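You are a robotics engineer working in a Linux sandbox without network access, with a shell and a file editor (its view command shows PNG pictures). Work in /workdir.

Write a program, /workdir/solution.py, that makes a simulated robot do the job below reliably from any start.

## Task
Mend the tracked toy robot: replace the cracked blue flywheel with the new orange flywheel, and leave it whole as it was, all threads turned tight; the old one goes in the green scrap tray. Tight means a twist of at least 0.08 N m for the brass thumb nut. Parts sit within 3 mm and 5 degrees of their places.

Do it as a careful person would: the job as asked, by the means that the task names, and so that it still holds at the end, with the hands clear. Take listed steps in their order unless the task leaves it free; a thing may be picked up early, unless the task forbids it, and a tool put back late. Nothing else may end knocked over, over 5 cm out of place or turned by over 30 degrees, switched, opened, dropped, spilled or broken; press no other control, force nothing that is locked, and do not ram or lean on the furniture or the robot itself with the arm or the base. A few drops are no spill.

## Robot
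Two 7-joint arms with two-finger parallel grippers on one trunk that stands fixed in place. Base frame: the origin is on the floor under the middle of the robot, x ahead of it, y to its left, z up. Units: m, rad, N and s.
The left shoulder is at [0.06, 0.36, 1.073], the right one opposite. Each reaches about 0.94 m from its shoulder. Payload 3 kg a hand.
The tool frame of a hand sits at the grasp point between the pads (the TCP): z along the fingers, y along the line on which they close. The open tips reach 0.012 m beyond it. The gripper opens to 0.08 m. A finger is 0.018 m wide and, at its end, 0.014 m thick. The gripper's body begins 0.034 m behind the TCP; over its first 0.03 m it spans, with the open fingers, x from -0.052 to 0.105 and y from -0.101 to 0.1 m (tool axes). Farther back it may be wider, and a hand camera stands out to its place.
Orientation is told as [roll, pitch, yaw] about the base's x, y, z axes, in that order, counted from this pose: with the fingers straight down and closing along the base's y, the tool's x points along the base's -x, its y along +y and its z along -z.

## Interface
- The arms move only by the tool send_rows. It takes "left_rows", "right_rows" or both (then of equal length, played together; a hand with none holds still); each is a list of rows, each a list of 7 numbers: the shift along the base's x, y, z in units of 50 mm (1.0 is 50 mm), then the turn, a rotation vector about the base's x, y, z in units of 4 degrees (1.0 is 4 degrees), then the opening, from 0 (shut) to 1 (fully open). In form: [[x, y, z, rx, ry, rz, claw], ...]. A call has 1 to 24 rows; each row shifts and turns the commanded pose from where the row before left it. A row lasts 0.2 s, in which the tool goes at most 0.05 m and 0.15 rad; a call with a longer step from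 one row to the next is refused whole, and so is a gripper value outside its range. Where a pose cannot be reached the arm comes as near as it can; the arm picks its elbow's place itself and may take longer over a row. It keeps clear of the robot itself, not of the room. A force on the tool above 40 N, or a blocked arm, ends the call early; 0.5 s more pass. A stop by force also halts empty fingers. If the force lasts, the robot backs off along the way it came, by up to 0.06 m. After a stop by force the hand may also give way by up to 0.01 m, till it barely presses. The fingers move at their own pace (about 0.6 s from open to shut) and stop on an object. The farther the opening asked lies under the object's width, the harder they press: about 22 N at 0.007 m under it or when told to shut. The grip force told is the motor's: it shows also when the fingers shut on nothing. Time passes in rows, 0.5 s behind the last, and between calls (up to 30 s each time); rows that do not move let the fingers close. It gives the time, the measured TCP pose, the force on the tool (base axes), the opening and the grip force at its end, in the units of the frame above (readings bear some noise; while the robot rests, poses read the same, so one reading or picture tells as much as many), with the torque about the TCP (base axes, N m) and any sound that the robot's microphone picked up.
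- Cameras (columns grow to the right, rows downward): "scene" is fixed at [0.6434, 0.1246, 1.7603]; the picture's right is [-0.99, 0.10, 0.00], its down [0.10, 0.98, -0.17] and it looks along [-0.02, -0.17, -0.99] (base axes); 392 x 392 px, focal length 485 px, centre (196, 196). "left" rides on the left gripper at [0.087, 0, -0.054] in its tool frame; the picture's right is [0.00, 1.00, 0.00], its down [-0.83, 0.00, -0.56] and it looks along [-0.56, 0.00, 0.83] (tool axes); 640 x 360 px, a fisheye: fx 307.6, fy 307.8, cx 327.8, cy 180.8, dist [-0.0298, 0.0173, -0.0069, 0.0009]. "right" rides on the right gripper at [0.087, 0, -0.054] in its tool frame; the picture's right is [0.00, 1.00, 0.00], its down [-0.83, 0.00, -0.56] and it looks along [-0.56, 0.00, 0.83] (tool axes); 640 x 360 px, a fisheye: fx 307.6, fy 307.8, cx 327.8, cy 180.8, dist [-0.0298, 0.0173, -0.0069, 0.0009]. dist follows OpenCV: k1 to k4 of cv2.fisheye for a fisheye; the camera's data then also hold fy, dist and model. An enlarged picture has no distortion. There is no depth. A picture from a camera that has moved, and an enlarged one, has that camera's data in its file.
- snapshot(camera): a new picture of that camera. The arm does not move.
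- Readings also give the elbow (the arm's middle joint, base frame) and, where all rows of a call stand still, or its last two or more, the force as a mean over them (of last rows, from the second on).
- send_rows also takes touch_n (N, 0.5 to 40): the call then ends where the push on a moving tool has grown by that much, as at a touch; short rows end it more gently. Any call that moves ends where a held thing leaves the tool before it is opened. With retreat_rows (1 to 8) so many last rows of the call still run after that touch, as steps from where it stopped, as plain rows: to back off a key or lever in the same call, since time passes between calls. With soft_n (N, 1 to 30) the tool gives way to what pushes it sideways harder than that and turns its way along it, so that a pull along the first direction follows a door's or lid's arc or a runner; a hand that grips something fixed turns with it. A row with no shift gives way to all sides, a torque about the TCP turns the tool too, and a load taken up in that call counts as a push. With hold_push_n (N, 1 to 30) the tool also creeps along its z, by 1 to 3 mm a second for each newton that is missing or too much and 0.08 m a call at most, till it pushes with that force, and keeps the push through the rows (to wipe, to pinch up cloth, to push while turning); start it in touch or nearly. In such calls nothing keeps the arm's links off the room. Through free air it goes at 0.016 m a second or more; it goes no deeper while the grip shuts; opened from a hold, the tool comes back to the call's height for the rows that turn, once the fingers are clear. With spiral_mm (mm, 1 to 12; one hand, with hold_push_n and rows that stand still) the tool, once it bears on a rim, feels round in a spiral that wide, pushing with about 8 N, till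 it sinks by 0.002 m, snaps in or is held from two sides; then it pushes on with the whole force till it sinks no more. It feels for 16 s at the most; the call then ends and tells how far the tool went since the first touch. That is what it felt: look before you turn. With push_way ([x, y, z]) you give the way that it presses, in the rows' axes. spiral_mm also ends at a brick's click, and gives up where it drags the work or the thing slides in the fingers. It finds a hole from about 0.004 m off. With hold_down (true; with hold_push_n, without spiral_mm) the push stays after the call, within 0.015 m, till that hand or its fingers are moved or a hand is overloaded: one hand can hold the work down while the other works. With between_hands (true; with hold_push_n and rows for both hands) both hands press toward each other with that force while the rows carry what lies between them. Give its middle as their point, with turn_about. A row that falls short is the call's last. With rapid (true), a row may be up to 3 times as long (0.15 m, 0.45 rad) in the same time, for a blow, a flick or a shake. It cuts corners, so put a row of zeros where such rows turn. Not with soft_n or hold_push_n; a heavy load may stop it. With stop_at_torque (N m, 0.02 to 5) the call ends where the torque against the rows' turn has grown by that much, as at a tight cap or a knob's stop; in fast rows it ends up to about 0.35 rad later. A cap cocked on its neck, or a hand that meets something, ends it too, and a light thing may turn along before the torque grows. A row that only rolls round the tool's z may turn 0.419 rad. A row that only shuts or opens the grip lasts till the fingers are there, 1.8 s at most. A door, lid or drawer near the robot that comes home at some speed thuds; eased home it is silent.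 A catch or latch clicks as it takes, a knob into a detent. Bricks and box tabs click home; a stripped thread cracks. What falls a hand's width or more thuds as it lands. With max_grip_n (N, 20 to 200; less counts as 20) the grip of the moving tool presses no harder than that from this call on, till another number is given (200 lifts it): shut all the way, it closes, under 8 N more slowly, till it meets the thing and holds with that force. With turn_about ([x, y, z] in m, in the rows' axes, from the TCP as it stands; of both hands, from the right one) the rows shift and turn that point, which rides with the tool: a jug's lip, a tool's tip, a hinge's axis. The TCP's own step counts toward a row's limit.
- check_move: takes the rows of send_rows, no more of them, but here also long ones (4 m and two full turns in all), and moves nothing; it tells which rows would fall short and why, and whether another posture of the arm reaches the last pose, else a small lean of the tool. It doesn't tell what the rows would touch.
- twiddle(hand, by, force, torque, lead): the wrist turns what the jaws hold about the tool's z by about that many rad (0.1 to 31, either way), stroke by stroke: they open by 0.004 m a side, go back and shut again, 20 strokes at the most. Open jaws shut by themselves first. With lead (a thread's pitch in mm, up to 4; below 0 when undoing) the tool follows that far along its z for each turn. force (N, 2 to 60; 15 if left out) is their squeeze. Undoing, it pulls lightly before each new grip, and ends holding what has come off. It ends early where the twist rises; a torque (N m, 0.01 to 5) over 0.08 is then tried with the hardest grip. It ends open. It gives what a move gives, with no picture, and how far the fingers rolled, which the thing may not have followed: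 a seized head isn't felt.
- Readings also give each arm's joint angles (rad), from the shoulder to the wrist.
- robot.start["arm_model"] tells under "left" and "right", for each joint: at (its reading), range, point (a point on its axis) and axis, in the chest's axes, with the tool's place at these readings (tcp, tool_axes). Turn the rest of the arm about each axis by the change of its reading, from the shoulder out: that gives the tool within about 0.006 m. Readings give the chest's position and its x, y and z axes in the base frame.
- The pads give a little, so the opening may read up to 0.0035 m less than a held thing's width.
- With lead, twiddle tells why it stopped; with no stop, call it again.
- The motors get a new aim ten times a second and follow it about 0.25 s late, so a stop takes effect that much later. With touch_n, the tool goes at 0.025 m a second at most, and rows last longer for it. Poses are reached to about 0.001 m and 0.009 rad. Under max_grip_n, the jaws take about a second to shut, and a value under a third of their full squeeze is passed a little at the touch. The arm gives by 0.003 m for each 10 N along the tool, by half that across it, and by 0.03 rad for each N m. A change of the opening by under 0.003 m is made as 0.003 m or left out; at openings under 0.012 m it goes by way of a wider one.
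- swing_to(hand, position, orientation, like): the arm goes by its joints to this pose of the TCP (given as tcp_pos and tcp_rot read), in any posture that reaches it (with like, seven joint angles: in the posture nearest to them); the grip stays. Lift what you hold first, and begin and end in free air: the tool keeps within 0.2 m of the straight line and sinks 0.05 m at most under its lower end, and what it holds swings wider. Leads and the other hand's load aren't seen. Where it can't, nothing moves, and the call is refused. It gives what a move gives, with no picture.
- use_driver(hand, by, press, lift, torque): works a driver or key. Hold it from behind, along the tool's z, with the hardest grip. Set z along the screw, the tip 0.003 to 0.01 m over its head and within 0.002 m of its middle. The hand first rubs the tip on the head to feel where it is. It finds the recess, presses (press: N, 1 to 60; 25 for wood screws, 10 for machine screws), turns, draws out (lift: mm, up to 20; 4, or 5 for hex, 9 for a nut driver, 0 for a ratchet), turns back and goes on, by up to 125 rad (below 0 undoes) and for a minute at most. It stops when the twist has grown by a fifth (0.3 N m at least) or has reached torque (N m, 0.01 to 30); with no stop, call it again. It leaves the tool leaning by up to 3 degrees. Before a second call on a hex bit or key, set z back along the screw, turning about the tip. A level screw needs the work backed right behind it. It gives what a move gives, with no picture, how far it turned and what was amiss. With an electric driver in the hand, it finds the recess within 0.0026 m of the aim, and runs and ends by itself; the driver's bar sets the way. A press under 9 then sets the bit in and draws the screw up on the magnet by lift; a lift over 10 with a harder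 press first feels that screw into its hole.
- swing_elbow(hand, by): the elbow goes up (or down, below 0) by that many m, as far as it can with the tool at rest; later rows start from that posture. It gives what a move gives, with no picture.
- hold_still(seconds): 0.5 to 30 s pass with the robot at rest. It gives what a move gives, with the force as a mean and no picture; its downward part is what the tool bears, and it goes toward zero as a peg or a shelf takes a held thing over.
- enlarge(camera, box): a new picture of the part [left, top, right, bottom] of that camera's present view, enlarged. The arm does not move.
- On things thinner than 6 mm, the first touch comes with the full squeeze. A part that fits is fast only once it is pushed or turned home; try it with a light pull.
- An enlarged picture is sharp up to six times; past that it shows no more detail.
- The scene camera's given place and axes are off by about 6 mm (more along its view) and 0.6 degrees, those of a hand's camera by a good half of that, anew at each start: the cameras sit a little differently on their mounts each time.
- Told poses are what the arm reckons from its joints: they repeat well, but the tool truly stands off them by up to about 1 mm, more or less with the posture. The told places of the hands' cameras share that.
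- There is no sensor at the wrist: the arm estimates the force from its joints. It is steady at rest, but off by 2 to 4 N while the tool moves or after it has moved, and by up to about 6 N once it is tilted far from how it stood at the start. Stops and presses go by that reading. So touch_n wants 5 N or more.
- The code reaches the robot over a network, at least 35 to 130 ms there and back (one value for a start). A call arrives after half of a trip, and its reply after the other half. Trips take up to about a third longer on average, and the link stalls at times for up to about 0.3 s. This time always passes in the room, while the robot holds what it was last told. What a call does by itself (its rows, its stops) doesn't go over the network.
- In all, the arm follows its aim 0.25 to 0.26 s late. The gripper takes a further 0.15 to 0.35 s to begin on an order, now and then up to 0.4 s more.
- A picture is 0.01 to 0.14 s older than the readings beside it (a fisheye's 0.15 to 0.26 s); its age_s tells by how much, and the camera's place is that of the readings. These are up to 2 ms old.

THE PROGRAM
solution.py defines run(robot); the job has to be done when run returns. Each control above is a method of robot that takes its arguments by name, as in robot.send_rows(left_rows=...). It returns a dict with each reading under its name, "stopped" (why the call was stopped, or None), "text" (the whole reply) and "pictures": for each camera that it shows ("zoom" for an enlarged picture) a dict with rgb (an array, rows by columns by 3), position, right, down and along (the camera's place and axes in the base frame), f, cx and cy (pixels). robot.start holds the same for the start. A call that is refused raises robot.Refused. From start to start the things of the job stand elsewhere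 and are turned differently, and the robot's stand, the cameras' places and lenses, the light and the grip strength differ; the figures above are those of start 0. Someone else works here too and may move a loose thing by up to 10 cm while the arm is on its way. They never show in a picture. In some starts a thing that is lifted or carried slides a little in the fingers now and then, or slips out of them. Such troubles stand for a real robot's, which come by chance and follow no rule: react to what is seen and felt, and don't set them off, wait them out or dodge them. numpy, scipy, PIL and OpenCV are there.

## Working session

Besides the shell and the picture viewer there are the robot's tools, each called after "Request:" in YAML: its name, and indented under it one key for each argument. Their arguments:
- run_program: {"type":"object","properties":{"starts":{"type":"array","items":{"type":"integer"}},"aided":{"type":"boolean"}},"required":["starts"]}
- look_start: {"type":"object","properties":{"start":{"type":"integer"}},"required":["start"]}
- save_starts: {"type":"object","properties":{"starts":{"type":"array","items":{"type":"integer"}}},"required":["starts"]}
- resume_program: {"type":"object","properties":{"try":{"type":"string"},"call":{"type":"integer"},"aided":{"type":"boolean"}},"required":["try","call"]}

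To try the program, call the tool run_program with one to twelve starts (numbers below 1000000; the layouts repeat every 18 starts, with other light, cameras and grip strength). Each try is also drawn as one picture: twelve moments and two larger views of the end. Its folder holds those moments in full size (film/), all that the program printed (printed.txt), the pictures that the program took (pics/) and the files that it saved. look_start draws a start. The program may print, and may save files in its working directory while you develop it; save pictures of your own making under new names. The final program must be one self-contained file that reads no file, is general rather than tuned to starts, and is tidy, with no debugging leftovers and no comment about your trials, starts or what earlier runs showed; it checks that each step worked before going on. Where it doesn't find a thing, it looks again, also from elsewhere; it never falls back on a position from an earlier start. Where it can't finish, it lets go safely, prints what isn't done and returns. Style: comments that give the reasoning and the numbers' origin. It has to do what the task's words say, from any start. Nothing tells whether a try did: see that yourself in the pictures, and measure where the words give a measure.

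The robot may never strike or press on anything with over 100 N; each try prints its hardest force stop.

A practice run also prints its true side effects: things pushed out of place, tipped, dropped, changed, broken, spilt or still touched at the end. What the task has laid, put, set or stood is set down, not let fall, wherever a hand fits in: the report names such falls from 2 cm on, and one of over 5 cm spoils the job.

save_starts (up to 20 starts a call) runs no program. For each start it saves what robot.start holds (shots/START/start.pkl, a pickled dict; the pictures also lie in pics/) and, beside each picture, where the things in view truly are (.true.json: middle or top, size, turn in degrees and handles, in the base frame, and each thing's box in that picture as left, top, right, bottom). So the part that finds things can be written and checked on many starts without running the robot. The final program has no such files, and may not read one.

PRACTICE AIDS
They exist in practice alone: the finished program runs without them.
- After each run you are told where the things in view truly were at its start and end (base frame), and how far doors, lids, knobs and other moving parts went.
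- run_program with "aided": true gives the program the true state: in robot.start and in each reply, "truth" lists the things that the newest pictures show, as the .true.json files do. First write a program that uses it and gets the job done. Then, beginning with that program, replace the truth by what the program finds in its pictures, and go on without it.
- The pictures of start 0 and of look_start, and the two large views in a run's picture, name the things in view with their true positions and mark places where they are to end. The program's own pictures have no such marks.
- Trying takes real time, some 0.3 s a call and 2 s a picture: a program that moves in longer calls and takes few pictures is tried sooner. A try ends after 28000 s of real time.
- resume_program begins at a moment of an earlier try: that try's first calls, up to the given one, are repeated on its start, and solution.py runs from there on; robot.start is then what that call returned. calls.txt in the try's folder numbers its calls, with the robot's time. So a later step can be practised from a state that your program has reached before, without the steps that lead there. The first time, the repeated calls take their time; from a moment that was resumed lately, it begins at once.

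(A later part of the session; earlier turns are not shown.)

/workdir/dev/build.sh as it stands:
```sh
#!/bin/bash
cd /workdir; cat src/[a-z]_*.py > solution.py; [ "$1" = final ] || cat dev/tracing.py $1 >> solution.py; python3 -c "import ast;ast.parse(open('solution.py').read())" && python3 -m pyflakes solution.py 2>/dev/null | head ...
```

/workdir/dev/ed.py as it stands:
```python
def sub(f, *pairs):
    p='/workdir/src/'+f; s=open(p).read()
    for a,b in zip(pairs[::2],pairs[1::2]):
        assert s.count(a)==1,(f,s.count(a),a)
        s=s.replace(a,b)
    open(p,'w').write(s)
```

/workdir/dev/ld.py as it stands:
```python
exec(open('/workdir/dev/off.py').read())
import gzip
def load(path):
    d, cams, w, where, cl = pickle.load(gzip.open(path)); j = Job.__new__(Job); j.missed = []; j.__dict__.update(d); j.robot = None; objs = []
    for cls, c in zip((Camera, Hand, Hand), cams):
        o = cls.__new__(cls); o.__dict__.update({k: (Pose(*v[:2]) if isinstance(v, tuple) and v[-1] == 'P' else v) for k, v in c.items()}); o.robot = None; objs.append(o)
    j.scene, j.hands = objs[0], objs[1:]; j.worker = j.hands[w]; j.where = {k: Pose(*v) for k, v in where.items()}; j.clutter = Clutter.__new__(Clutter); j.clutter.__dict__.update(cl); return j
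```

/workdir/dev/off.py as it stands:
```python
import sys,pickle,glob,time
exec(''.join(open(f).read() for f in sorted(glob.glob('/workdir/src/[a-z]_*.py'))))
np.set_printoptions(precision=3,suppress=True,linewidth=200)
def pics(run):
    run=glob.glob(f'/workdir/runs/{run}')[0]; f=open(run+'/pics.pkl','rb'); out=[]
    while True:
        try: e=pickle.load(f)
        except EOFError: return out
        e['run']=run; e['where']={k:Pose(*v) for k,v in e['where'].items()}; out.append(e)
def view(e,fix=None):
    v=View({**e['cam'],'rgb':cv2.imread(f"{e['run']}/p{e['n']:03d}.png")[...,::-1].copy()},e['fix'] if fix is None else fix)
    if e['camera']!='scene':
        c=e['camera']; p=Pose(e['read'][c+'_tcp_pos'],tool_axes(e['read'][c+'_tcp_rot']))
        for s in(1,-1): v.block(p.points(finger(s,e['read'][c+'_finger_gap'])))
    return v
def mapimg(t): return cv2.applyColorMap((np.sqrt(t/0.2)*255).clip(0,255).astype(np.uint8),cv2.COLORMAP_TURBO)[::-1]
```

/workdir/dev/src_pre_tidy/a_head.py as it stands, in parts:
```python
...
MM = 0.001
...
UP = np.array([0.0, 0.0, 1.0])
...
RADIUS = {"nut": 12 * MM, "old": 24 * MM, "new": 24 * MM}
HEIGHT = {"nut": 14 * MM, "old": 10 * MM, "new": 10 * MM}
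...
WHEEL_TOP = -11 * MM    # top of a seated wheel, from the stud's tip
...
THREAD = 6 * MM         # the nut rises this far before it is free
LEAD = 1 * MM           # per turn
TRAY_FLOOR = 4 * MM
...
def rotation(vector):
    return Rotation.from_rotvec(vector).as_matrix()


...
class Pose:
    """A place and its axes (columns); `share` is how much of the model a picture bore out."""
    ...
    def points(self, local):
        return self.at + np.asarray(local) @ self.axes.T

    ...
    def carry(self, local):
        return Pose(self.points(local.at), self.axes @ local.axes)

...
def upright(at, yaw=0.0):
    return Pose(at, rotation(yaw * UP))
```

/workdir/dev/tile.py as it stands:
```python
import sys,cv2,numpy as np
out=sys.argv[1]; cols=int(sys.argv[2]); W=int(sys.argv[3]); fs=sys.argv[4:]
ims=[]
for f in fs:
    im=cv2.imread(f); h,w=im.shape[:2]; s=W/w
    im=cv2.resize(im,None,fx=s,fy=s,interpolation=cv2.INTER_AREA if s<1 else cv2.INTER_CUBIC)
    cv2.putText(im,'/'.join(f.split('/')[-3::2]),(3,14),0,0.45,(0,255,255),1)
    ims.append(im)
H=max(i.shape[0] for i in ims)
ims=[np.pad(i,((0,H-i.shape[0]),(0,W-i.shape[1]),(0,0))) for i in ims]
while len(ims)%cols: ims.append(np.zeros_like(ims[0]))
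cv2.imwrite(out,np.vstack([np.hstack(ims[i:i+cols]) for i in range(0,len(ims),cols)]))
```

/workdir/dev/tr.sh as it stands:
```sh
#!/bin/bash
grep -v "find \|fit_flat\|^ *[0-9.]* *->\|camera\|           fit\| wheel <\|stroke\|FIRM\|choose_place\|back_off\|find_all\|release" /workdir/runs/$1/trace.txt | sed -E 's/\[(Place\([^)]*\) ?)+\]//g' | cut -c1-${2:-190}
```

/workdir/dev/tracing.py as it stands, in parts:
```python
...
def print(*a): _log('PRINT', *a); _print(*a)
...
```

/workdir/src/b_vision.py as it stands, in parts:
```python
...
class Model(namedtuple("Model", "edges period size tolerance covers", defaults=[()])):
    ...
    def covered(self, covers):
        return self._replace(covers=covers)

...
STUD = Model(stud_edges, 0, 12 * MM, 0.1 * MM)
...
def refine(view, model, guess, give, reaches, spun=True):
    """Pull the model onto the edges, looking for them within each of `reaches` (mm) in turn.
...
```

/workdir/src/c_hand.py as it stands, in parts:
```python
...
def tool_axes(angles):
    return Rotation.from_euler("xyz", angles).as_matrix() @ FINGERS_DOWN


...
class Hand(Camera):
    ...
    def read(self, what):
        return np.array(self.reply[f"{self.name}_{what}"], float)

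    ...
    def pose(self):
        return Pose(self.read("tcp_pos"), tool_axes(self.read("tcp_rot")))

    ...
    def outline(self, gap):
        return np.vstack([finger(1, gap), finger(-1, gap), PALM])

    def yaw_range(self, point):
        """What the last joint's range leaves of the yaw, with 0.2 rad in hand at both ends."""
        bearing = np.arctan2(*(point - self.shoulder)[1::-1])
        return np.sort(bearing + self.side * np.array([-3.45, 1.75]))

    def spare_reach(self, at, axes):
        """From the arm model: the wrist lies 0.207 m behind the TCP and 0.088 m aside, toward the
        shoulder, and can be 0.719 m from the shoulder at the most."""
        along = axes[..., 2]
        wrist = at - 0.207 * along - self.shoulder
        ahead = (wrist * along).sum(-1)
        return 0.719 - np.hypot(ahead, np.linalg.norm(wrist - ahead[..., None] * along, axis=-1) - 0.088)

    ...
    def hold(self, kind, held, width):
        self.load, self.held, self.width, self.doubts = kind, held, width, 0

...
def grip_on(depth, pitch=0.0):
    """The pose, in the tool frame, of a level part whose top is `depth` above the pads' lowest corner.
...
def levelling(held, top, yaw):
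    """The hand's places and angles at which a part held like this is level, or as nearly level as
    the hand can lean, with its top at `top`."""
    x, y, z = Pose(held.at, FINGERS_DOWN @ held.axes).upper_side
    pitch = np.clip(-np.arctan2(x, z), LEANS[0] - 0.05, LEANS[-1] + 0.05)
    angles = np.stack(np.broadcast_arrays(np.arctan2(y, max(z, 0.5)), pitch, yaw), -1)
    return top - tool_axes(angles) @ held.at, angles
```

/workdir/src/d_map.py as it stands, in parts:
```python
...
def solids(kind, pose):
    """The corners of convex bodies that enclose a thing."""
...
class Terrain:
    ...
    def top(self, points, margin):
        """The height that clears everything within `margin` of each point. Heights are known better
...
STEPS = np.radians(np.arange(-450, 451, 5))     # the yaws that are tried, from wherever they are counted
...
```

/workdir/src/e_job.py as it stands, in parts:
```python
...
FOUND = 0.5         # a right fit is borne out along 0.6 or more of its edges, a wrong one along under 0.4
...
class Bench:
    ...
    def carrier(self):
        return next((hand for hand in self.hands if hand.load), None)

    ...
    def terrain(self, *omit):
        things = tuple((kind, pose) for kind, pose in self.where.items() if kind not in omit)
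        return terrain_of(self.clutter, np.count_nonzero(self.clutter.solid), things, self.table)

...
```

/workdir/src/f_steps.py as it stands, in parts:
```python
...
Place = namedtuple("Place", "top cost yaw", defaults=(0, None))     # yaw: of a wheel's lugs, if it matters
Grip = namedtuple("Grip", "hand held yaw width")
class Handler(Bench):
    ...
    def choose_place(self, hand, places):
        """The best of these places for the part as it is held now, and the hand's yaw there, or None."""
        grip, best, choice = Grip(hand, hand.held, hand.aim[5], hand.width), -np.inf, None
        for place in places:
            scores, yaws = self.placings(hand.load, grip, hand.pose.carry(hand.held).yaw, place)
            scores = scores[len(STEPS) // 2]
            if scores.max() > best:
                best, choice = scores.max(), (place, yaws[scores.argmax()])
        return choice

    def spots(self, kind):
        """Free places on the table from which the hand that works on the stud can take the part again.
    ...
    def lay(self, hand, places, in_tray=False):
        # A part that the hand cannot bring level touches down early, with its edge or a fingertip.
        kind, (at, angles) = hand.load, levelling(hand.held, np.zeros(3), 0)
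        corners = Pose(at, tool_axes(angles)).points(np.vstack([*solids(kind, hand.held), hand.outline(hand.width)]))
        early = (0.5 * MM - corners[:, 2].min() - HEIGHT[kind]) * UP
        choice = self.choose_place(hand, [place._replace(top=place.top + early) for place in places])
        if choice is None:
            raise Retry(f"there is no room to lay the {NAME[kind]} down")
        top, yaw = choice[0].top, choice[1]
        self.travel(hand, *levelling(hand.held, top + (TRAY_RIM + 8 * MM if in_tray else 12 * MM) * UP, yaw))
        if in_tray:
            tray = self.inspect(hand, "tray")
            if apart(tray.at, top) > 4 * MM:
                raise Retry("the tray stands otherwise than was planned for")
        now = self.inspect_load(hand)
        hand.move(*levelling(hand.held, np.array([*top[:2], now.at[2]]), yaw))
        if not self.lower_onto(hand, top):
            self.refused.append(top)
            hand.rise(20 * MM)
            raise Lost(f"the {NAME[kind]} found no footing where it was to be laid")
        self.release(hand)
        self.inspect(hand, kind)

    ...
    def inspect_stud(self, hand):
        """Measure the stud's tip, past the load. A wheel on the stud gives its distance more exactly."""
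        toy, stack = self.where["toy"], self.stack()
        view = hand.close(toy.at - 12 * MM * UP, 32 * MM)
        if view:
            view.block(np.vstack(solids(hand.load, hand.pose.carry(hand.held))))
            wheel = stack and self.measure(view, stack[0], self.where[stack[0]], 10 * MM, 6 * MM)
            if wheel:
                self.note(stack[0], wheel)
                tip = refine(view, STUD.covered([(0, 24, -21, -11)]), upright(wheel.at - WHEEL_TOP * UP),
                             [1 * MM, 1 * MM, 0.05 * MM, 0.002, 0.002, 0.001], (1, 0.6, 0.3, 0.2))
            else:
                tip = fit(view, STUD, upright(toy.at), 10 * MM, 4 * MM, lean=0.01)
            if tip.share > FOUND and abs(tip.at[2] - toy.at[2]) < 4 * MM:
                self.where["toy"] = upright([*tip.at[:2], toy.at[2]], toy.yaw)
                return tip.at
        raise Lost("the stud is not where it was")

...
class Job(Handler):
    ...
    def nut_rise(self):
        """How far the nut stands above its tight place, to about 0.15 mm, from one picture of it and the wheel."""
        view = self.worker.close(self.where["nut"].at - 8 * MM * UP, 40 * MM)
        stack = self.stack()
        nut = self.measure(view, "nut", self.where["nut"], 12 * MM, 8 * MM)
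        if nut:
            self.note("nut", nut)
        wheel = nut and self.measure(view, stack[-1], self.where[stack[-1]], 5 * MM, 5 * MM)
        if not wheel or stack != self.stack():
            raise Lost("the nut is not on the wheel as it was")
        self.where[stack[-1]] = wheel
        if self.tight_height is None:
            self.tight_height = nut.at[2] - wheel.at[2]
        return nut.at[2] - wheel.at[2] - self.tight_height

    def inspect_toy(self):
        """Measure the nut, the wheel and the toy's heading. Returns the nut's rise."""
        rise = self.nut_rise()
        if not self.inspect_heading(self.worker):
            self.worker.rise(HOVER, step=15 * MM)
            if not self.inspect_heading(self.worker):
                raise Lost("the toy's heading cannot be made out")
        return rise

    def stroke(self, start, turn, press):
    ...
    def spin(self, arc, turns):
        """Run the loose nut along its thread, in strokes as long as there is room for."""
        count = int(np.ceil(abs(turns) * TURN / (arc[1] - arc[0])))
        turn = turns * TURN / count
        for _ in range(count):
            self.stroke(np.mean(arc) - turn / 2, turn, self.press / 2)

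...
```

View /workdir/runs/064_start197/film.png

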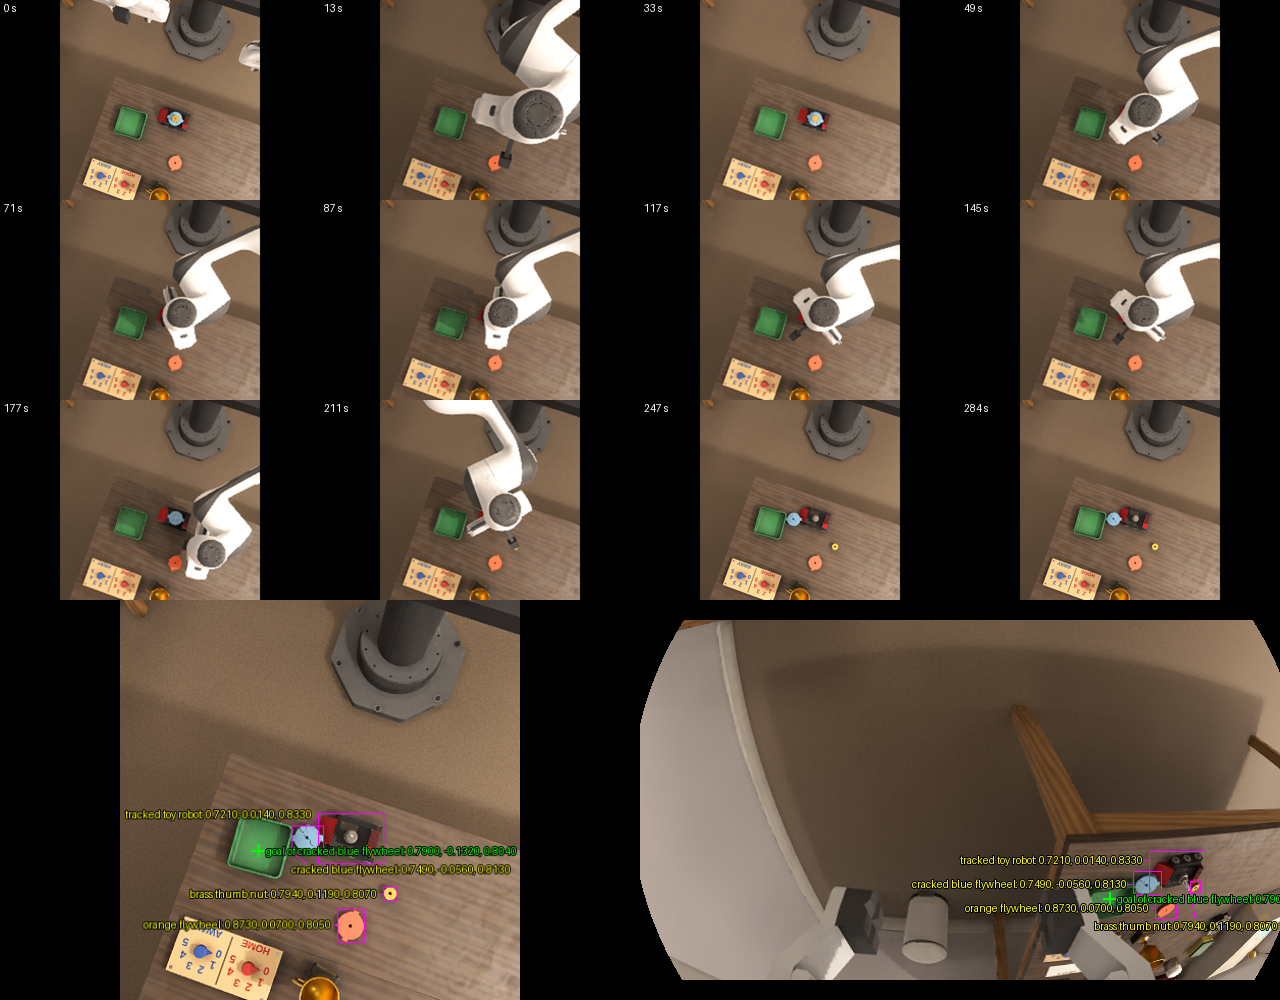

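```bash
cd /workdir; cat > dev/t30.py <<'E'
exec(open('/workdir/dev/ld.py').read())
j = load('runs/064_start197/state158.pkl'); h = j.carrier()
print(h.name, h.aim, h.held.at, h.held.axes, h.pose.carry(h.held).tilt, j.worker.name, j.area)
at, angles = levelling(h.held, np.zeros(3), 0); print(at, angles)
places = [Place(j.where["tray"].at + (TRAY_FLOOR + HEIGHT["old"]) * UP)] + j.spots('old')
for p in places:
    yaws = h.aim[5] + STEPS
    at, ang = levelling(h.held, p.top, yaws); ax = tool_axes(ang); low, high = h.yaw_range(p.top); ok = (yaws >= low) & (yaws <= high)
    sp = np.minimum(h.spare_reach(at, ax), h.spare_reach(at + 0.06 * UP, ax))
    room = j.terrain('old').room(h.outline(h.width + 8 * MM), at, ax)
    print(p.top.round(3), 'spare', sp[ok].max().round(3), 'room', room[ok].max(), 'both', ((sp > 0.004) & ok & (room > 0)).sum())
corners = Pose(*[levelling(h.held, np.zeros(3), 0)[0], tool_axes(levelling(h.held, np.zeros(3), 0)[1])]).points(np.vstack([*solids('old', h.held), h.outline(h.width)]))
print(corners[:,2].min(), corners[:,2].argmin(), len(corners))
t = j.terrain().heights
cv2.imwrite('dev/t.png', cv2.resize(cv2.applyColorMap((np.sqrt(t / 0.2) * 255).clip(0, 255).astype(np.uint8), cv2.COLORMAP_TURBO)[::-1], None, fx=2, fy=2))
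E
python3 dev/t30.py; grep -n "273.9" runs/064_start197/trace.txt | head -8
```

```text
right [ 0.75  -0.056  0.829  0.    -0.     1.984  0.   ] [0.    0.001 0.001] [[-0.101  0.963  0.249]
 [ 0.976  0.048  0.21 ]
 [ 0.19   0.265 -0.945]] 0.3327807553450115 left (array([ 0.724, -0.13 ]), array([0.872, 0.069]))
[ 0.001 -0.001  0.001] [0.219 0.258 0.   ]
[ 0.789 -0.132  0.815] spare 0.095 room 0 both 0
[ 0.689 -0.12   0.81 ] spare 0.183 room 0 both 0
[ 0.689 -0.09   0.81 ] spare 0.173 room 0 both 0
[0.689 0.135 0.81 ] spare 0.058 room 0 both 0
[0.704 0.135 0.81 ] spare 0.047 room 0 both 0
[0.704 0.15  0.81 ] spare 0.037 room 0 both 0
[0.704 0.165 0.81 ] spare 0.028 room 0 both 0
[0.719 0.12  0.81 ] spare 0.045 room 0 both 0
[0.719 0.135 0.81 ] spare 0.035 room 0 both 0
[0.719 0.15  0.81 ] spare 0.026 room 0 both 0
[0.719 0.165 0.81 ] spare 0.016 room 0 both 0
[0.734 0.135 0.81 ] spare 0.024 room 0 both 0
[0.734 0.165 0.81 ] spare 0.005 room 0 both 0
-0.02058011137433132 60 362
168: 273.9     fit pic65 wheel <[0.7489, -0.057, 0.8263] yaw -162.5 tilt 19.1 s 0.80> off [-0.4, 0.5, -0.8]
169: 273.9     -> right
170: 273.9   choose_place right [Place([0.789, -0.132, 0.815])] -> None
171: 273.9   set_aside old
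172: 273.9     take old [Place([0.689, -0.12, 0.81]) Place([0.689, -0.09, 0.81]) Place([0.689, 0.135, 0.81])]
173: 273.9       -> right
174: 273.9     lay right [Place([0.689, -0.12, 0.81]) Place([0.689, -0.09, 0.81]) Place([0.689, 0.135, 0.81])]
175: 273.9       choose_place right [Place([0.689, -0.12, 0.822]) Place([0.689, -0.09, 0.822]) Place([0.689, 0.135, 0.822])] -> None
```

```bash
cd /workdir; python3 - <<'E'
exec(open('dev/ed.py').read())
sub('f_steps.py',
'''        grip, best, choice = Grip(hand, hand.held, hand.aim[5], hand.width), -np.inf, None
        for place in places:
''','''        grip, best, choice = Grip(hand, hand.held, hand.aim[5], hand.width), -np.inf, None
        # A part that sits askew in the fingers touches down early, with its edge or a fingertip.
        at, angles = levelling(hand.held, HEIGHT[hand.load] * UP, 0)
        corners = np.vstack([*solids(hand.load, hand.held), hand.outline(hand.width + 8 * MM)])
        early = (0.5 * MM - Pose(at, tool_axes(angles)).points(corners)[:, 2].min()) * UP
        for place in (place._replace(top=place.top + early) for place in places):
''',
'''        # A part that the hand cannot bring level touches down early, with its edge or a fingertip.
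        kind, (at, angles) = hand.load, levelling(hand.held, np.zeros(3), 0)
        corners = Pose(at, tool_axes(angles)).points(np.vstack([*solids(kind, hand.held), hand.outline(hand.width)]))
        early = (0.5 * MM - corners[:, 2].min() - HEIGHT[kind]) * UP
        choice = self.choose_place(hand, [place._replace(top=place.top + early) for place in places])
''','''        kind, choice = hand.load, self.choose_place(hand, places)
''')
E
dev/build.sh; cat dev/off.py; cat > dev/t31.py <<'E'
exec(open('/workdir/dev/ld.py').read())
import glob, sys
from multiprocessing import Pool
def one(run):
    files = sorted(glob.glob(run + '/state*.pkl'), key=lambda p: int(p.split('state')[-1][:-4])); j = load(files[min(2, len(files)-1)])
    rng = np.random.default_rng(0); out = []
    for h in j.hands:
        for kind in ('new', 'nut'):
            for x in j.hands: x.load = None
            if kind not in j.where: continue
            spots = j.spots(kind); bad = 0
            for _ in range(8):
                held = grip_on(HEIGHT[kind] - 2.5 * MM); held = Pose(held.at, rotation([rng.uniform(-.25, .25), rng.uniform(-.7, .7), 0]) @ held.axes)
                h.hold(kind, held, 2 * RADIUS[kind]); h.aim[5] = h.yaw_range(j.where['toy'].at).mean()
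                bad += j.choose_place(h, spots) is None
            out.append(f'{h.name[0]}-{kind} {len(spots)} bad {bad}')
    return run, j.worker.name, out
with Pool(4) as p:
    for r in p.map(one, sorted(glob.glob('runs/043_*') + glob.glob('runs/064_*'))): print(*r)
E
time python3 dev/t31.py
```

```text
2060 solution.py
import sys,pickle,glob,time
exec(''.join(open(f).read() for f in sorted(glob.glob('/workdir/src/[a-z]_*.py'))))
np.set_printoptions(precision=3,suppress=True,linewidth=200)
def pics(run):
    run=glob.glob(f'/workdir/runs/{run}')[0]; f=open(run+'/pics.pkl','rb'); out=[]
    while True:
        try: e=pickle.load(f)
        except EOFError: return out
        e['run']=run; e['where']={k:Pose(*v) for k,v in e['where'].items()}; out.append(e)
def view(e,fix=None):
    v=View({**e['cam'],'rgb':cv2.imread(f"{e['run']}/p{e['n']:03d}.png")[...,::-1].copy()},e['fix'] if fix is None else fix)
    if e['camera']!='scene':
        c=e['camera']; p=Pose(e['read'][c+'_tcp_pos'],tool_axes(e['read'][c+'_tcp_rot']))
        for s in(1,-1): v.block(p.points(finger(s,e['read'][c+'_finger_gap'])))
    return v
def mapimg(t): return cv2.applyColorMap((np.sqrt(t/0.2)*255).clip(0,255).astype(np.uint8),cv2.COLORMAP_TURBO)[::-1]
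runs/043_start180 right ['l-new 11 bad 0', 'l-nut 19 bad 0', 'r-new 11 bad 0', 'r-nut 19 bad 0']
runs/043_start181 left ['l-new 25 bad 0', 'l-nut 21 bad 0', 'r-new 25 bad 0', 'r-nut 21 bad 0']
runs/043_start182 left ['l-new 21 bad 0', 'l-nut 22 bad 0', 'r-new 21 bad 0', 'r-nut 22 bad 0']
runs/043_start183 right ['l-new 18 bad 0', 'l-nut 21 bad 0', 'r-new 18 bad 0', 'r-nut 21 bad 0']
runs/043_start184 left ['l-new 17 bad 0', 'l-nut 23 bad 0', 'r-new 17 bad 0', 'r-nut 23 bad 0']
runs/043_start185 left ['l-new 18 bad 0', 'l-nut 18 bad 0', 'r-new 18 bad 0', 'r-nut 18 bad 0']
runs/043_start186 left ['l-new 23 bad 0', 'l-nut 20 bad 0', 'r-new 23 bad 0', 'r-nut 20 bad 0']
runs/043_start187 left ['l-new 16 bad 0', 'l-nut 19 bad 0', 'r-new 16 bad 0', 'r-nut 19 bad 0']
runs/043_start188 left ['l-new 17 bad 0', 'l-nut 25 bad 0', 'r-new 17 bad 0', 'r-nut 25 bad 0']
runs/064_start189 left ['l-new 26 bad 0', 'l-nut 25 bad 0', 'r-new 26 bad 0', 'r-nut 25 bad 0']
runs/064_start190 right ['l-new 21 bad 0', 'l-nut 21 bad 0', 'r-new 21 bad 0', 'r-nut 21 bad 0']
runs/064_start191 left ['l-new 16 bad 0', 'l-nut 23 bad 0', 'r-new 16 bad 0', 'r-nut 23 bad 0']
runs/064_start192 right ['l-new 15 bad 0', 'l-nut 21 bad 0', 'r-new 15 bad 0', 'r-nut 21 bad 0']
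runs/064_start193 right ['l-new 19 bad 0', 'l-nut 21 bad 0', 'r-new 19 bad 0', 'r-nut 21 bad 0']
runs/064_start194 left ['l-new 13 bad 0', 'l-nut 15 bad 0', 'r-new 13 bad 8', 'r-nut 15 bad 0']
runs/064_start195 left ['l-new 20 bad 0', 'l-nut 24 bad 0', 'r-new 20 bad 0', 'r-nut 24 bad 0']
runs/064_start196 left ['l-new 22 bad 0', 'l-nut 21 bad 0', 'r-new 22 bad 0', 'r-nut 21 bad 0']
runs/064_start197 left ['l-new 12 bad 0', 'l-nut 20 bad 0', 'r-new 12 bad 0', 'r-nut 20 bad 0']
real	0m17.315s
user	0m31.254s
sys	0m0.261s
```

```bash
cd /workdir; dev/tr.sh 064_start194 200 | sed -n '/mount nut/,$p' | head -90
```

```text
 309.6 mount nut
 309.6   take nut 
 309.6     choose_grip nut  -> Grip(left lean 0.00 yaw -0.47 w 0.024)
 309.6     close_on nut Grip(left lean 0.00 yaw -0.47 w 0.024)
 312.2       fit pic69 nut <[0.7202, 0.1408, 0.8143] yaw -31.9 tilt 0.3 s 0.91> off [-0.7, 1.0, -0.2]
 315.9       fit pic70 nut <[0.7201, 0.141, 0.8143] yaw -31.9 tilt 0.3 s 0.88> off [-0.0, 0.1, -0.1]
 318.7     fit pic71 nut <[0.7203, 0.1409, 0.8224] yaw -32.2 tilt 0.3 s 0.90> off [0.0, 0.3, 0.3]
 320.4   STOP left stopped in row 5 (left hand): the held thing left the tool; the commanded p goal [ 0.7517  0.0588  0.9036  0.0046  0.0074 -0.4745  0.    ] at [0.7286 0.1172 0.8588] F [-1.3 -0.6  0.
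 320.4 PRINT Trying to put the nut back on: the left hand was stopped on its way.
 320.4   PRINT The thumb nut has slipped out of the fingers.
 328.6     fit pic75 nut <[0.7223, 0.1279, 0.8534] yaw -33.8 tilt 1.5 s 0.25> off [-6.6, 10.3, -5.1]
 328.6     TUMBLED pic75 nut <[0.7253, 0.1288, 0.8198] yaw -4.7 tilt 6.7 s 0.50> 0.9s
 328.6     fit pic76 nut <[0.726, 0.129, 0.8131] yaw -4.3 tilt 2.3 s 0.59> off [1.5, 1.5, -22.3]
 328.6     TUMBLED pic76 nut <[0.7258, 0.1289, 0.8147] yaw -4.4 tilt 6.2 s 0.53> 1.0s
 328.6 STATE 209
 328.6 mount nut
 328.6   take nut 
 328.6     look_closely nut
 337.1       fit pic79 nut <[0.7249, 0.1299, 0.8147] yaw -4.0 tilt 0.4 s 0.92> off [-1.0, 1.0, 0.0]
 337.1     choose_grip nut  -> Grip(left lean 0.00 yaw 1.24 w 0.024)
 337.1     close_on nut Grip(left lean 0.00 yaw 1.24 w 0.024)
 339.4       fit pic80 nut <[0.7249, 0.1292, 0.8147] yaw -4.0 tilt 0.4 s 0.93> off [0.1, -0.7, 0.0]
 343.1       fit pic81 nut <[0.7251, 0.1296, 0.8146] yaw -4.0 tilt 0.4 s 0.87> off [0.2, 0.4, -0.1]
 345.6     fit pic82 nut <[0.7246, 0.13, 0.8228] yaw -3.7 tilt 0.5 s 0.91> off [-0.7, -0.0, 0.2]
 349.5 PRINT Trying to put the nut back on: the stud is not where it was.
 349.5 STATE 235
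 349.5 mount nut
 349.5   take nut 
 358.6 PRINT Trying to put the nut back on: the stud is not where it was.
 358.6 set_aside nut
 358.6   take nut 
 358.6   lay left 
 363.6     fit pic99 nut <[0.7498, 0.1551, 0.8263] yaw -123.4 tilt 0.3 s 0.89> off [-0.2, -0.1, -0.4]
 368.1     STOP left stopped in row 9 (left hand): the force on the tool changed by as much as w goal [ 0.7496  0.1555  0.8076  0.0062  0.0036 -0.8545  0.    ] at [0.7503 0.1557 0.8151] F [-0.5  0.9  
 368.1     lower_onto left [0.7502, 0.1553, 0.8149] -> True
 371.1     fit pic100 nut <[0.7505, 0.1554, 0.8138] yaw -123.7 tilt 0.3 s 0.91> off [-0.4, -0.2, -0.6]
 377.3   UNWIND left [-0.846 -0.799  0.562] [-0.182 -0.668  0.005] None
 377.3     fit pic104 nut <[0.7503, 0.1542, 0.8178] yaw -123.9 tilt 1.6 s 0.54> off [-0.2, -1.1, 3.3]
 377.3 STATE 253
 377.3 mount nut
 377.3   take nut 
 377.3     choose_grip nut  -> Grip(left lean 0.00 yaw -0.85 w 0.024)
 377.3     close_on nut Grip(left lean 0.00 yaw -0.85 w 0.024)
 383.4       fit pic107 nut <[0.7504, 0.1556, 0.8145] yaw -123.6 tilt 0.3 s 0.91> off [-0.3, 1.2, -0.1]
 387.0       fit pic108 nut <[0.7505, 0.1559, 0.814] yaw -123.6 tilt 0.4 s 0.88> off [0.1, 0.2, -0.5]
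 389.8     fit pic109 nut <[0.7511, 0.1564, 0.8223] yaw -122.8 tilt 0.6 s 0.86> off [0.8, 0.4, 0.3]
 393.7   inspect_stud left -> [0.7524, 0.0597, 0.8672]
 393.7   fit pic111 nut <[0.753, 0.0598, 0.9029] yaw -122.7 tilt 0.3 s 0.90> off [0.1, -0.3, -0.2]
 397.9   fit pic112 nut <[0.7524, 0.0605, 0.8766] yaw -122.5 tilt 0.0 s 0.93> off [-0.1, 0.3, -0.2]
 399.8   STOP left stopped in row 5 (left hand): the force on the tool changed by as much as w goal [ 0.7516  0.0594  0.8691  0.0065 -0.0025 -0.8531  0.    ] at [0.752  0.0599 0.8775] F [0.6 1.1 1. ] 
 399.8   lower_onto left [0.7524, 0.0597, 0.876] -> True
 402.8   fit pic113 nut <[0.7524, 0.0601, 0.8771] yaw -122.4 tilt 0.3 s 0.93> off [0.0, -0.2, 0.7]
 402.8 STATE 272
 402.8 tighten
 405.4   over_nut -> [-3.6596 1.1404]
 405.4   fit pic114 nut <[0.7526, 0.0599, 0.8768] yaw -122.3 tilt 0.4 s 0.87> off [0.3, -0.2, -0.3]
 405.4   nut_rise -> 0.0061
 405.4   spin [-3.6596 1.1404] -2.2500
 432.2   fit pic115 nut <[0.7528, 0.0588, 0.8745] yaw -124.5 tilt 0.2 s 0.78> off [0.2, -1.0, -0.0]
 432.2   nut_rise -> 0.0043
 432.2   spin [-3.6596 1.1404] -2.2500
 459.7   fit pic116 nut <[0.7531, 0.0578, 0.8722] yaw -124.4 tilt 0.2 s 0.85> off [0.3, -1.0, -0.1]
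 459.7   nut_rise -> 0.0021
 459.7   spin [-3.6596 1.1404] -1.6386
 483.5   fit pic117 nut <[0.7533, 0.0572, 0.8709] yaw -132.1 tilt 0.3 s 0.84> off [0.2, -0.6, 0.3]
 483.5   nut_rise -> 0.0011
 483.5   spin [-3.6596 1.1404] -0.6751
 492.1   fit pic118 nut <[0.7524, 0.0564, 0.8711] yaw -128.5 tilt 0.2 s 0.83> off [-0.9, -0.8, 0.9]
 492.1   nut_rise -> 0.0004
 492.1   fit pic119 nut <[0.7523, 0.0564, 0.8709] yaw -128.4 tilt 0.2 s 0.84> off [-0.1, 0.0, -0.3]
 492.1   nut_rise -> 0.0004
 494.6 PRINT Trying to tighten the nut: the toy's heading cannot be made out.
 503.3   UNWIND left [-0.691 -0.744  0.44 ] [-0.182 -0.665  0.007] None
 503.3     fit pic126 nut <[0.7517, 0.0568, 0.87] yaw -128.8 tilt 0.9 s 0.81> off [-0.6, 0.3, -0.8]
 503.3 STATE 322
 503.3 tighten
 510.4   over_nut -> [-3.6633 1.0867]
 510.4   fit pic129 nut <[0.7521, 0.0573, 0.8711] yaw -128.5 tilt 0.6 s 0.79> off [0.5, 0.6, 0.7]
 510.4   nut_rise -> 0.0002
 510.4   fit pic130 nut <[0.752, 0.0572, 0.8708] yaw -128.6 tilt 0.6 s 0.82> off [-0.1, -0.2, -0.3]
 510.4   nut_rise -> 0.0001
 516.9   fit pic132 nut <[0.7522, 0.057, 0.8708] yaw -134.3 tilt 0.3 s 0.85> off [0.2, -0.1, 0.1]
 516.9   nut_rise -> 0.0002
 522.0   fit pic134 nut <[0.7524, 0.0576, 0.8708] yaw -139.0 tilt 0.4 s 0.84> off [0.2, 0.6, 0.0]
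 522.0   nut_rise -> 0.0003
 524.0   fit pic136 nut <[0.7521, 0.0571, 0.87] yaw -139.1 tilt 0.6 s 0.85> off [-0.3, -0.5, -0.8]
 524.0   nut_rise -> 0.0002
 524.0 STATE 339
 524.0 straighten_toy
 526.3   over_nut -> [-3.6627 1.0873]
```

```bash
cd /workdir; awk '$1>=345.6 && $1<=358.6' runs/064_start194/trace.txt | cut -c1-170 | head -70;  awk '$1>=492 && $1<=503.3' runs/064_start194/trace.txt | cut -c1-170 | head -24; grep "toy <" runs/064_start194/trace.txt | cut -c1-130
```

```text
 345.6     fit pic82 nut <[0.7246, 0.13, 0.8228] yaw -3.7 tilt 0.5 s 0.91> off [-0.7, -0.0, 0.2]
 345.6     -> left
 345.6   choose_place left [Place([0.752, 0.059, 0.87])] -> [Place([0.752, 0.059, 0.87]) 1.2399]
 349.5   fit pic83 wheel <[0.7521, 0.0589, 0.8558] yaw 8.6 tilt 0.3 s 0.92> off [-0.7, 0.0, -0.4]
 349.5 PRINT Trying to put the nut back on: the stud is not where it was.
 349.5 back_off
 349.5 find_all
 349.5   find toy pic84
 349.5     fit_flat pic85 toy <[0.7467, 0.0576, 0.8673] yaw 174.0 tilt 0.0 s 0.22> off [-5.1, -1.8, -0.0]
 349.5     fit_flat pic87 toy <[0.7521, 0.0596, 0.8671] yaw -171.8 tilt 0.0 s 0.94> off [-3.9, 5.6, -0.3]
 349.5     -> <[0.7521, 0.0596, 0.8671] yaw -171.8 tilt 0.0 s 0.94>
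 349.5   find tray pic84
 349.5     fit_flat pic tray <[0.7401, -0.0796, 0.8012] yaw 2.8 tilt 0.0 s 0.96> off [-0.0, -0.0, -0.1]
 349.5     -> <[0.7401, -0.0796, 0.8012] yaw 2.8 tilt 0.0 s 0.96>
 349.5   find old pic84
 349.5     fit pic89 wheel <[0.7397, -0.0796, 0.8135] yaw -16.4 tilt 0.1 s 0.68> off [0.1, -0.2, -1.1]
 349.5     -> <[0.7397, -0.0796, 0.8135] yaw -16.4 tilt 0.1 s 0.68>
 349.5   find new pic84
 349.5     fit pic90 wheel <[0.7455, 0.0544, 0.8531] yaw -42.7 tilt 0.8 s 0.19> off [-6.6, -4.5, -2.7]
 349.5     fit pic91 wheel <[0.7397, -0.0796, 0.8134] yaw -16.4 tilt 0.3 s 0.68> off [1.7, -4.6, -22.0]
 349.5     fit pic92 wheel <[0.8987, 0.0044, 0.9055] yaw -15.8 tilt 0.2 s 0.23> off [-23.8, 4.4, 70.1]
 349.5     fit pic93 wheel <[0.9232, -0.0495, 0.8269] yaw -41.6 tilt 1.2 s 0.19> off [5.2, -3.0, -8.5]
 349.5     fit pic94 wheel <[0.9311, 0.0951, 0.9015] yaw -38.7 tilt 0.8 s 0.30> off [-16.9, -11.4, 66.1]
 349.5     fit pic95 wheel <[0.7576, 0.0657, 0.8586] yaw -82.7 tilt 0.7 s 0.10> off [5.5, 6.1, 2.5]
 349.5     fit pic97 wheel <[0.7524, 0.0589, 0.8563] yaw 8.4 tilt 0.2 s 0.90> off [-3.6, -10.1, 20.9]
 349.5     -> <[0.7524, 0.0589, 0.8563] yaw 8.4 tilt 0.2 s 0.90>
 349.5   -> pic84
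 349.5 STATE 235
 349.5 mount nut
 349.5   take nut [Place([0.752, 0.06, 0.87])]
 349.5     -> left
 349.5   choose_place left [Place([0.752, 0.06, 0.87])] -> [Place([0.752, 0.06, 0.87]) 1.2399]
 358.6   fit pic98 wheel <[0.7522, 0.0591, 0.8563] yaw 6.5 tilt 0.2 s 0.89> off [-0.2, 0.2, 0.2]
 358.6 PRINT Trying to put the nut back on: the stud is not where it was.
 358.6 back_off
 358.6 set_aside nut
 358.6   take nut [Place([0.705, 0.11, 0.814]) Place([0.705, 0.17, 0.814]) Place([0.705, 0.23, 0.814])]
 358.6     -> left
 358.6   lay left [Place([0.705, 0.11, 0.814]) Place([0.705, 0.17, 0.814]) Place([0.705, 0.23, 0.814])]
 358.6     choose_place left [Place([0.705, 0.11, 0.815]) Place([0.705, 0.17, 0.815]) Place([0.705, 0.23, 0.815])] -> [Place([0.75, 0.155, 0.815]) -0.8545]
 492.1   fit pic118 nut <[0.7524, 0.0564, 0.8711] yaw -128.5 tilt 0.2 s 0.83> off [-0.9, -0.8, 0.9]
 492.1   fit pic118 wheel <[0.7515, 0.0565, 0.8566] yaw 21.8 tilt 0.5 s 0.79> off [0.5, 0.6, 1.0]
 492.1   nut_rise -> 0.0004
 492.1   fit pic119 nut <[0.7523, 0.0564, 0.8709] yaw -128.4 tilt 0.2 s 0.84> off [-0.1, 0.0, -0.3]
 492.1   fit pic119 wheel <[0.7513, 0.0566, 0.8563] yaw 21.7 tilt 0.5 s 0.79> off [-0.0, 0.0, -0.3]
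 492.1   nut_rise -> 0.0004
 492.1   fit_flat pic120 toy <[0.7525, 0.0547, 0.8671] yaw -155.8 tilt 0.0 s 0.34> off [0.2, -1.2, 0.0]
 494.6   fit_flat pic121 toy <[0.7543, 0.0516, 0.867] yaw -147.2 tilt 0.0 s 0.35> off [2.0, -4.3, -0.0]
 494.6 PRINT Trying to tighten the nut: the toy's heading cannot be made out.
 494.6 back_off
 494.6 find_all
 503.3   UNWIND left [-0.691 -0.744  0.44 ] [-0.182 -0.665  0.007] None
 503.3   find toy pic122
 503.3     fit_flat pic123 toy <[0.7474, 0.0616, 0.8671] yaw -137.7 tilt 0.0 s 0.31> off [-4.9, 5.7, 0.0]
 503.3     fit_flat pic124 toy <[0.7517, 0.0567, 0.8674] yaw 47.8 tilt 0.0 s 0.96> off [0.2, 1.2, 0.0]
 503.3     -> <[0.7517, 0.0567, 0.8674] yaw 47.8 tilt 0.0 s 0.96>
 503.3   find tray pic122
 503.3     fit_flat pic tray <[0.7401, -0.0795, 0.8015] yaw 2.8 tilt 0.0 s 1.00> off [-0.0, -0.0, 0.1]
 503.3     -> <[0.7401, -0.0795, 0.8015] yaw 2.8 tilt 0.0 s 1.00>
 503.3   find nut pic122
 503.3     fit pic126 nut <[0.7517, 0.0568, 0.87] yaw -128.8 tilt 0.9 s 0.81> off [-0.6, 0.3, -0.8]
 503.3     -> <[0.7517, 0.0568, 0.87] yaw -128.8 tilt 0.9 s 0.81>
 503.3   find old pic122
 503.3     fit pic127 wheel <[0.7398, -0.0798, 0.8127] yaw -16.4 tilt 0.3 s 0.91> off [0.2, -0.4, -1.8]
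  32.7       fit_flat pic13 toy <[0.7559, 0.0594, 0.8654] yaw -173.7 tilt 0.0 s 0.97> off [-1.6, 5.4, -0.1]
  64.6   fit_flat pic23 toy <[0.756, 0.0594, 0.8674] yaw -173.6 tilt 0.0 s 0.78> off [-0.1, -0.1, -0.0]
  70.2     fit_flat pic25 toy <[0.7551, 0.0604, 0.8675] yaw -173.2 tilt 0.0 s 0.91> off [0.0, -0.1, 0.1]
  75.3     fit_flat pic27 toy <[0.7551, 0.0606, 0.8673] yaw -173.2 tilt 0.0 s 0.92> off [0.0, 0.0, -0.0]
  80.4     fit_flat pic29 toy <[0.7551, 0.0606, 0.8674] yaw -173.2 tilt 0.0 s 0.93> off [0.1, -0.1, -0.0]
  85.7     fit_flat pic31 toy <[0.7543, 0.0602, 0.867] yaw -173.9 tilt 0.0 s 0.94> off [0.0, -0.0, -0.4]
 244.7     fit_flat pic49 toy <[0.7524, 0.0594, 0.8673] yaw -172.5 tilt 0.0 s 0.99> off [0.9, 0.1, -0.1]
 294.9   fit_flat pic66 toy <[0.7523, 0.0593, 0.8674] yaw -172.3 tilt 0.0 s 0.88> off [0.3, -0.1, 0.1]
 328.6     fit_flat pic73 toy <[0.7524, 0.0594, 0.8673] yaw -172.5 tilt 0.0 s 0.98> off [0.4, 0.2, -0.0]
 349.5     fit_flat pic85 toy <[0.7467, 0.0576, 0.8673] yaw 174.0 tilt 0.0 s 0.22> off [-5.1, -1.8, -0.0]
 349.5     fit_flat pic87 toy <[0.7521, 0.0596, 0.8671] yaw -171.8 tilt 0.0 s 0.94> off [-3.9, 5.6, -0.3]
 377.3     fit_flat pic102 toy <[0.7524, 0.0593, 0.867] yaw -172.5 tilt 0.0 s 0.97> off [0.5, -0.4, -0.0]
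 492.1   fit_flat pic120 toy <[0.7525, 0.0547, 0.8671] yaw -155.8 tilt 0.0 s 0.34> off [0.2, -1.2, 0.0]
 494.6   fit_flat pic121 toy <[0.7543, 0.0516, 0.867] yaw -147.2 tilt 0.0 s 0.35> off [2.0, -4.3, -0.0]
 503.3     fit_flat pic123 toy <[0.7474, 0.0616, 0.8671] yaw -137.7 tilt 0.0 s 0.31> off [-4.9, 5.7, 0.0]
 503.3     fit_flat pic124 toy <[0.7517, 0.0567, 0.8674] yaw 47.8 tilt 0.0 s 0.96> off [0.2, 1.2, 0.0]
 510.4   fit_flat pic131 toy <[0.7514, 0.0571, 0.8676] yaw 48.2 tilt 0.0 s 0.87> off [-0.7, -0.1, 0.2]
 516.9   fit_flat pic133 toy <[0.7516, 0.0573, 0.8674] yaw 42.4 tilt 0.0 s 0.91> off [-0.7, 0.2, -0.0]
 522.0   fit_flat pic135 toy <[0.7519, 0.0579, 0.8673] yaw 37.7 tilt 0.0 s 0.91> off [-0.5, 0.3, -0.1]
 524.0   fit_flat pic137 toy <[0.7518, 0.0577, 0.8675] yaw 37.7 tilt 0.0 s 0.87> off [-0.4, 0.7, 0.1]
 526.3   fit_flat pic139 toy <[0.7518, 0.0574, 0.8675] yaw 37.8 tilt 0.0 s 0.85> off [-0.5, -0.2, 0.1]
 536.9   fit_flat pic141 toy <[0.7538, 0.0579, 0.8675] yaw 178.7 tilt 0.0 s 0.91> off [0.0, -0.2, 0.1]
 540.6   fit_flat pic143 toy <[0.7541, 0.0584, 0.8674] yaw 178.8 tilt 0.0 s 0.82> off [-0.1, 0.4, 0.0]
 546.6   fit_flat pic145 toy <[0.754, 0.0581, 0.8673] yaw 178.5 tilt 0.0 s 0.90> off [-0.0, -0.2, -0.1]
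 551.8       fit_flat pic147 toy <[0.7541, 0.0579, 0.8673] yaw 178.3 tilt 0.0 s 0.98> off [0.1, -0.4, -0.1]
```

```bash
cd /workdir; for r in runs/036_* runs/043_* runs/064_*; do echo -n "${r#runs/} "; sed -n '/ tighten/,$p' $r/trace.txt | awk '/nut_rise/ && !f {printf "%s ", $NF*1000} / spin /&&!f {printf "(%.2f) ", $NF} /FIRM/{f=1; n++} END{print " firm", n}'; done; grep "pic11[5-7] wheel" runs/064_start194/trace.txt; python3 dev/tile.py dev/t.png 3 400 runs/064_start194/p083.png runs/064_start194/p110.png runs/064_start194/p117.png
```

```text
036_start1052 6 (-2.25) 3.7 (-2.25) 1.5 (-1.07) 0.6 0.6 0.6  firm 10
036_start2053 6.1 (-2.25) 3.9 (-2.25) 1.7 (-1.29) 0.1 0.2 0.2  firm 5
036_start3054 5.8 (-2.25) 3.6 (-2.25) 1.3 (-0.82) 0.5 0.6 0.6  firm 12
036_start34 6.2 (-2.25) 4 (-2.25) 1.7 (-1.25) 0.5 0.5 0.6  firm 6
036_start4055 6 (-2.25) 3.8 (-2.25) 1.3 (-0.87) 0.7 0.7 0.7  firm 11
036_start5056 6.2 (-2.25) 3.8 (-2.25) 1.6 (-1.19) 0.5 0.5 0.4  firm 6
036_start6057 5.7 (-2.25) 3.8 (-2.25) 1.5 (-1.05) 0.6 0.6 0.6  firm 10
036_start7058 6.3 (-2.25) 3.8 (-2.25) 1.5 (-1.02) 1 (-0.53) 0.6 0.6 0.3  firm 2
036_start8059 6 (-2.25) 3.6 (-2.25) 1.4 (-0.93) 0.5 0.4 0.3  firm 10
036_start9060 6 (-2.25) 3.8 (-2.25) 1.9 (-1.44) 0.3 0.3 0  firm 6
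043_start180 5.9 (-2.25) 3.7 (-2.25) 1.5 (-1.05) 0.4 0.4 0.4  firm 10
043_start181 6 (-2.25) 3.8 (-2.25) 1.5 (-1.06) 0.5 0.5 0.4  firm 10
043_start182 6.1 (-2.25) 3.7 (-2.25) 1.4 (-0.94) 0.7 0.6 0.6  firm 10
043_start183 6 (-2.25) 3.6 (-2.25) 1.4 (-0.92) 0.5 0.5 0.7  firm 12
043_start184 6.1 (-2.25) 3.7 (-2.25) 1.5 (-1.01) 0.6 0.6 0.7  firm 9
043_start185 6.1 (-2.25) 3.8 (-2.25) 1.8 (-1.32) 0.6 0.7 0.4  firm 6
043_start186 6.1 (-2.25) 4 (-2.25) 1.8 (-1.31) 0.3 0.4 0.1  firm 4
043_start187  firm 
043_start188 6.2 (-2.25) 3.8 (-2.25) 1.5 (-1.06) 0.8 (-0.37) 0.2 0.2 0.1  firm 5
064_start189 5.9 (-2.25) 3.6 (-2.25) 1.5 (-1.06) 0.3 0.2 0.3  firm 9
064_start190 6 (-2.25) 3.6 (-2.25) 1.5 (-1.02) 0.4 0.4 0.3  firm 9
064_start191 6.2 (-2.25) 3.9 (-2.25) 1.7 (-1.26) 0.5 0.5 0.4  firm 6
064_start192 5.8 (-2.25) 3.7 (-2.25) 1.2 (-0.78) 0.7 0.7 0.7  firm 12
064_start193 5.9 (-2.25) 3.7 (-2.25) 1.5 (-1.05) 0.4 0.5 0.4  firm 10
064_start194 6.1 (-2.25) 4.3 (-2.25) 2.1 (-1.64) 1.1 (-0.68) 0.4 0.4 0.2 0.1 0.2  firm 2
064_start195 6.1 (-2.25) 4.1 (-2.25) 1.8 (-1.30) 0.2 0.2 0.3  firm 4
064_start196 6.2 (-2.25) 3.9 (-2.25) 1.6 (-1.17) 0.7 0.6 0.5  firm 7
064_start197  firm 
 432.2   fit pic115 wheel <[0.7524, 0.0588, 0.8561] yaw 6.7 tilt 0.6 s 0.86> off [-0.9, 0.5, -0.5]
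 459.7   fit pic116 wheel <[0.7529, 0.0576, 0.856] yaw 6.7 tilt 0.4 s 0.87> off [0.2, -0.1, -0.1]
 483.5   fit pic117 wheel <[0.7519, 0.0567, 0.8556] yaw -34.5 tilt 0.7 s 0.85> off [-1.2, -0.4, -0.4]
```

View /workdir/dev/t.png

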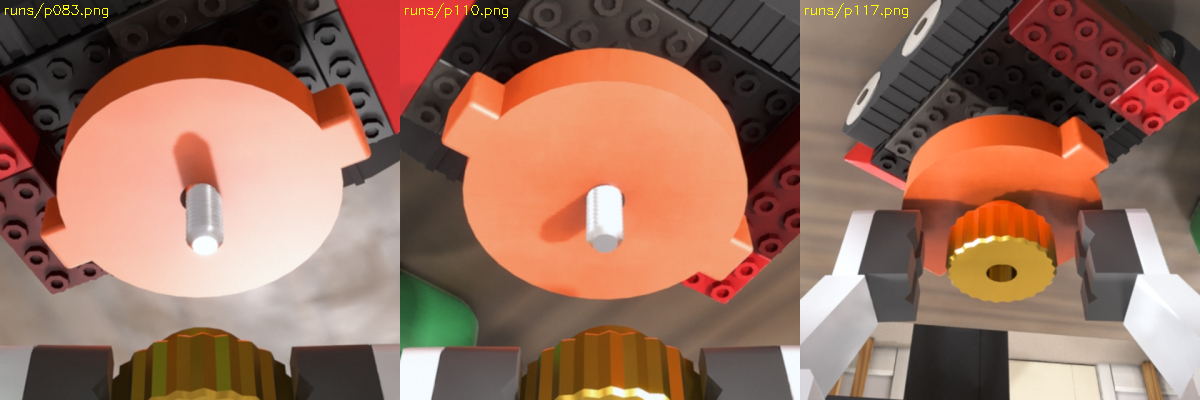

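```bash
cd /workdir; python3 - <<'E'
exec(open('dev/ed.py').read())
sub('f_steps.py',
'''        rise = self.nut_rise()
        while rise > 0.7 * MM:
            before, turns = rise, min(2.25, (rise - 0.45 * MM) / LEAD)
            self.spin(arc, -turns)
            rise = self.nut_rise()
            if turns > 1 and before - rise < turns * LEAD / 3:
''','''        # Counting the turns is more exact than the pictures in between, which only show that the nut follows.
        turns = (min(self.nut_rise(), THREAD) - 0.45 * MM) / LEAD
        spells = int(np.ceil((turns - 0.7) / 2))
        for _ in range(spells):
            self.spin(arc, -turns / spells)
            if self.nut_rise() > THREAD - 0.75 * MM:
''',
'''                tip = refine(view, STUD.covered([(0, 24, -21, -11)]), upright(wheel.at - WHEEL_TOP * UP),
                             [1 * MM, 1 * MM, 0.05 * MM, 0.002, 0.002, 0.001], (1, 0.6, 0.3, 0.2))
''','''                axis = Pose(wheel.at - WHEEL_TOP * UP, share=wheel.share)
                tip = refine(view, STUD.covered([(0, 24, -21, -11)]), axis,
                             [1 * MM, 1 * MM, 0.05 * MM, 0.002, 0.002, 0.001], (1, 0.6, 0.3, 0.2))
                if tip.share <= FOUND:      # glare hides it, but the wheel's bore has only 0.3 mm of play
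                    tip = axis
''',
'''to about 0.15 mm, from one picture''','''to about 0.3 mm, from one picture''')
E
grep -n "STATE" runs/064_start197/trace.txt | head -4; cat dev/resume.sh; dev/resume.sh 064_start197 158
```

```text
42:  63.2 STATE 37
100: 184.1 STATE 105
156: 247.3 STATE 147
178: 273.9 STATE 158
#!/bin/bash
# resume.sh run call : build a program that goes on from that state
cd /workdir; cat > dev/x.py <<F
def _run(robot):
    j = _load(robot, '/workdir/runs/$1/state$2.pkl')
    $3
    undone = j.mend(); j.let_go(); print('undone', undone)
F
dev/build.sh dev/x.py
2067 solution.py
```

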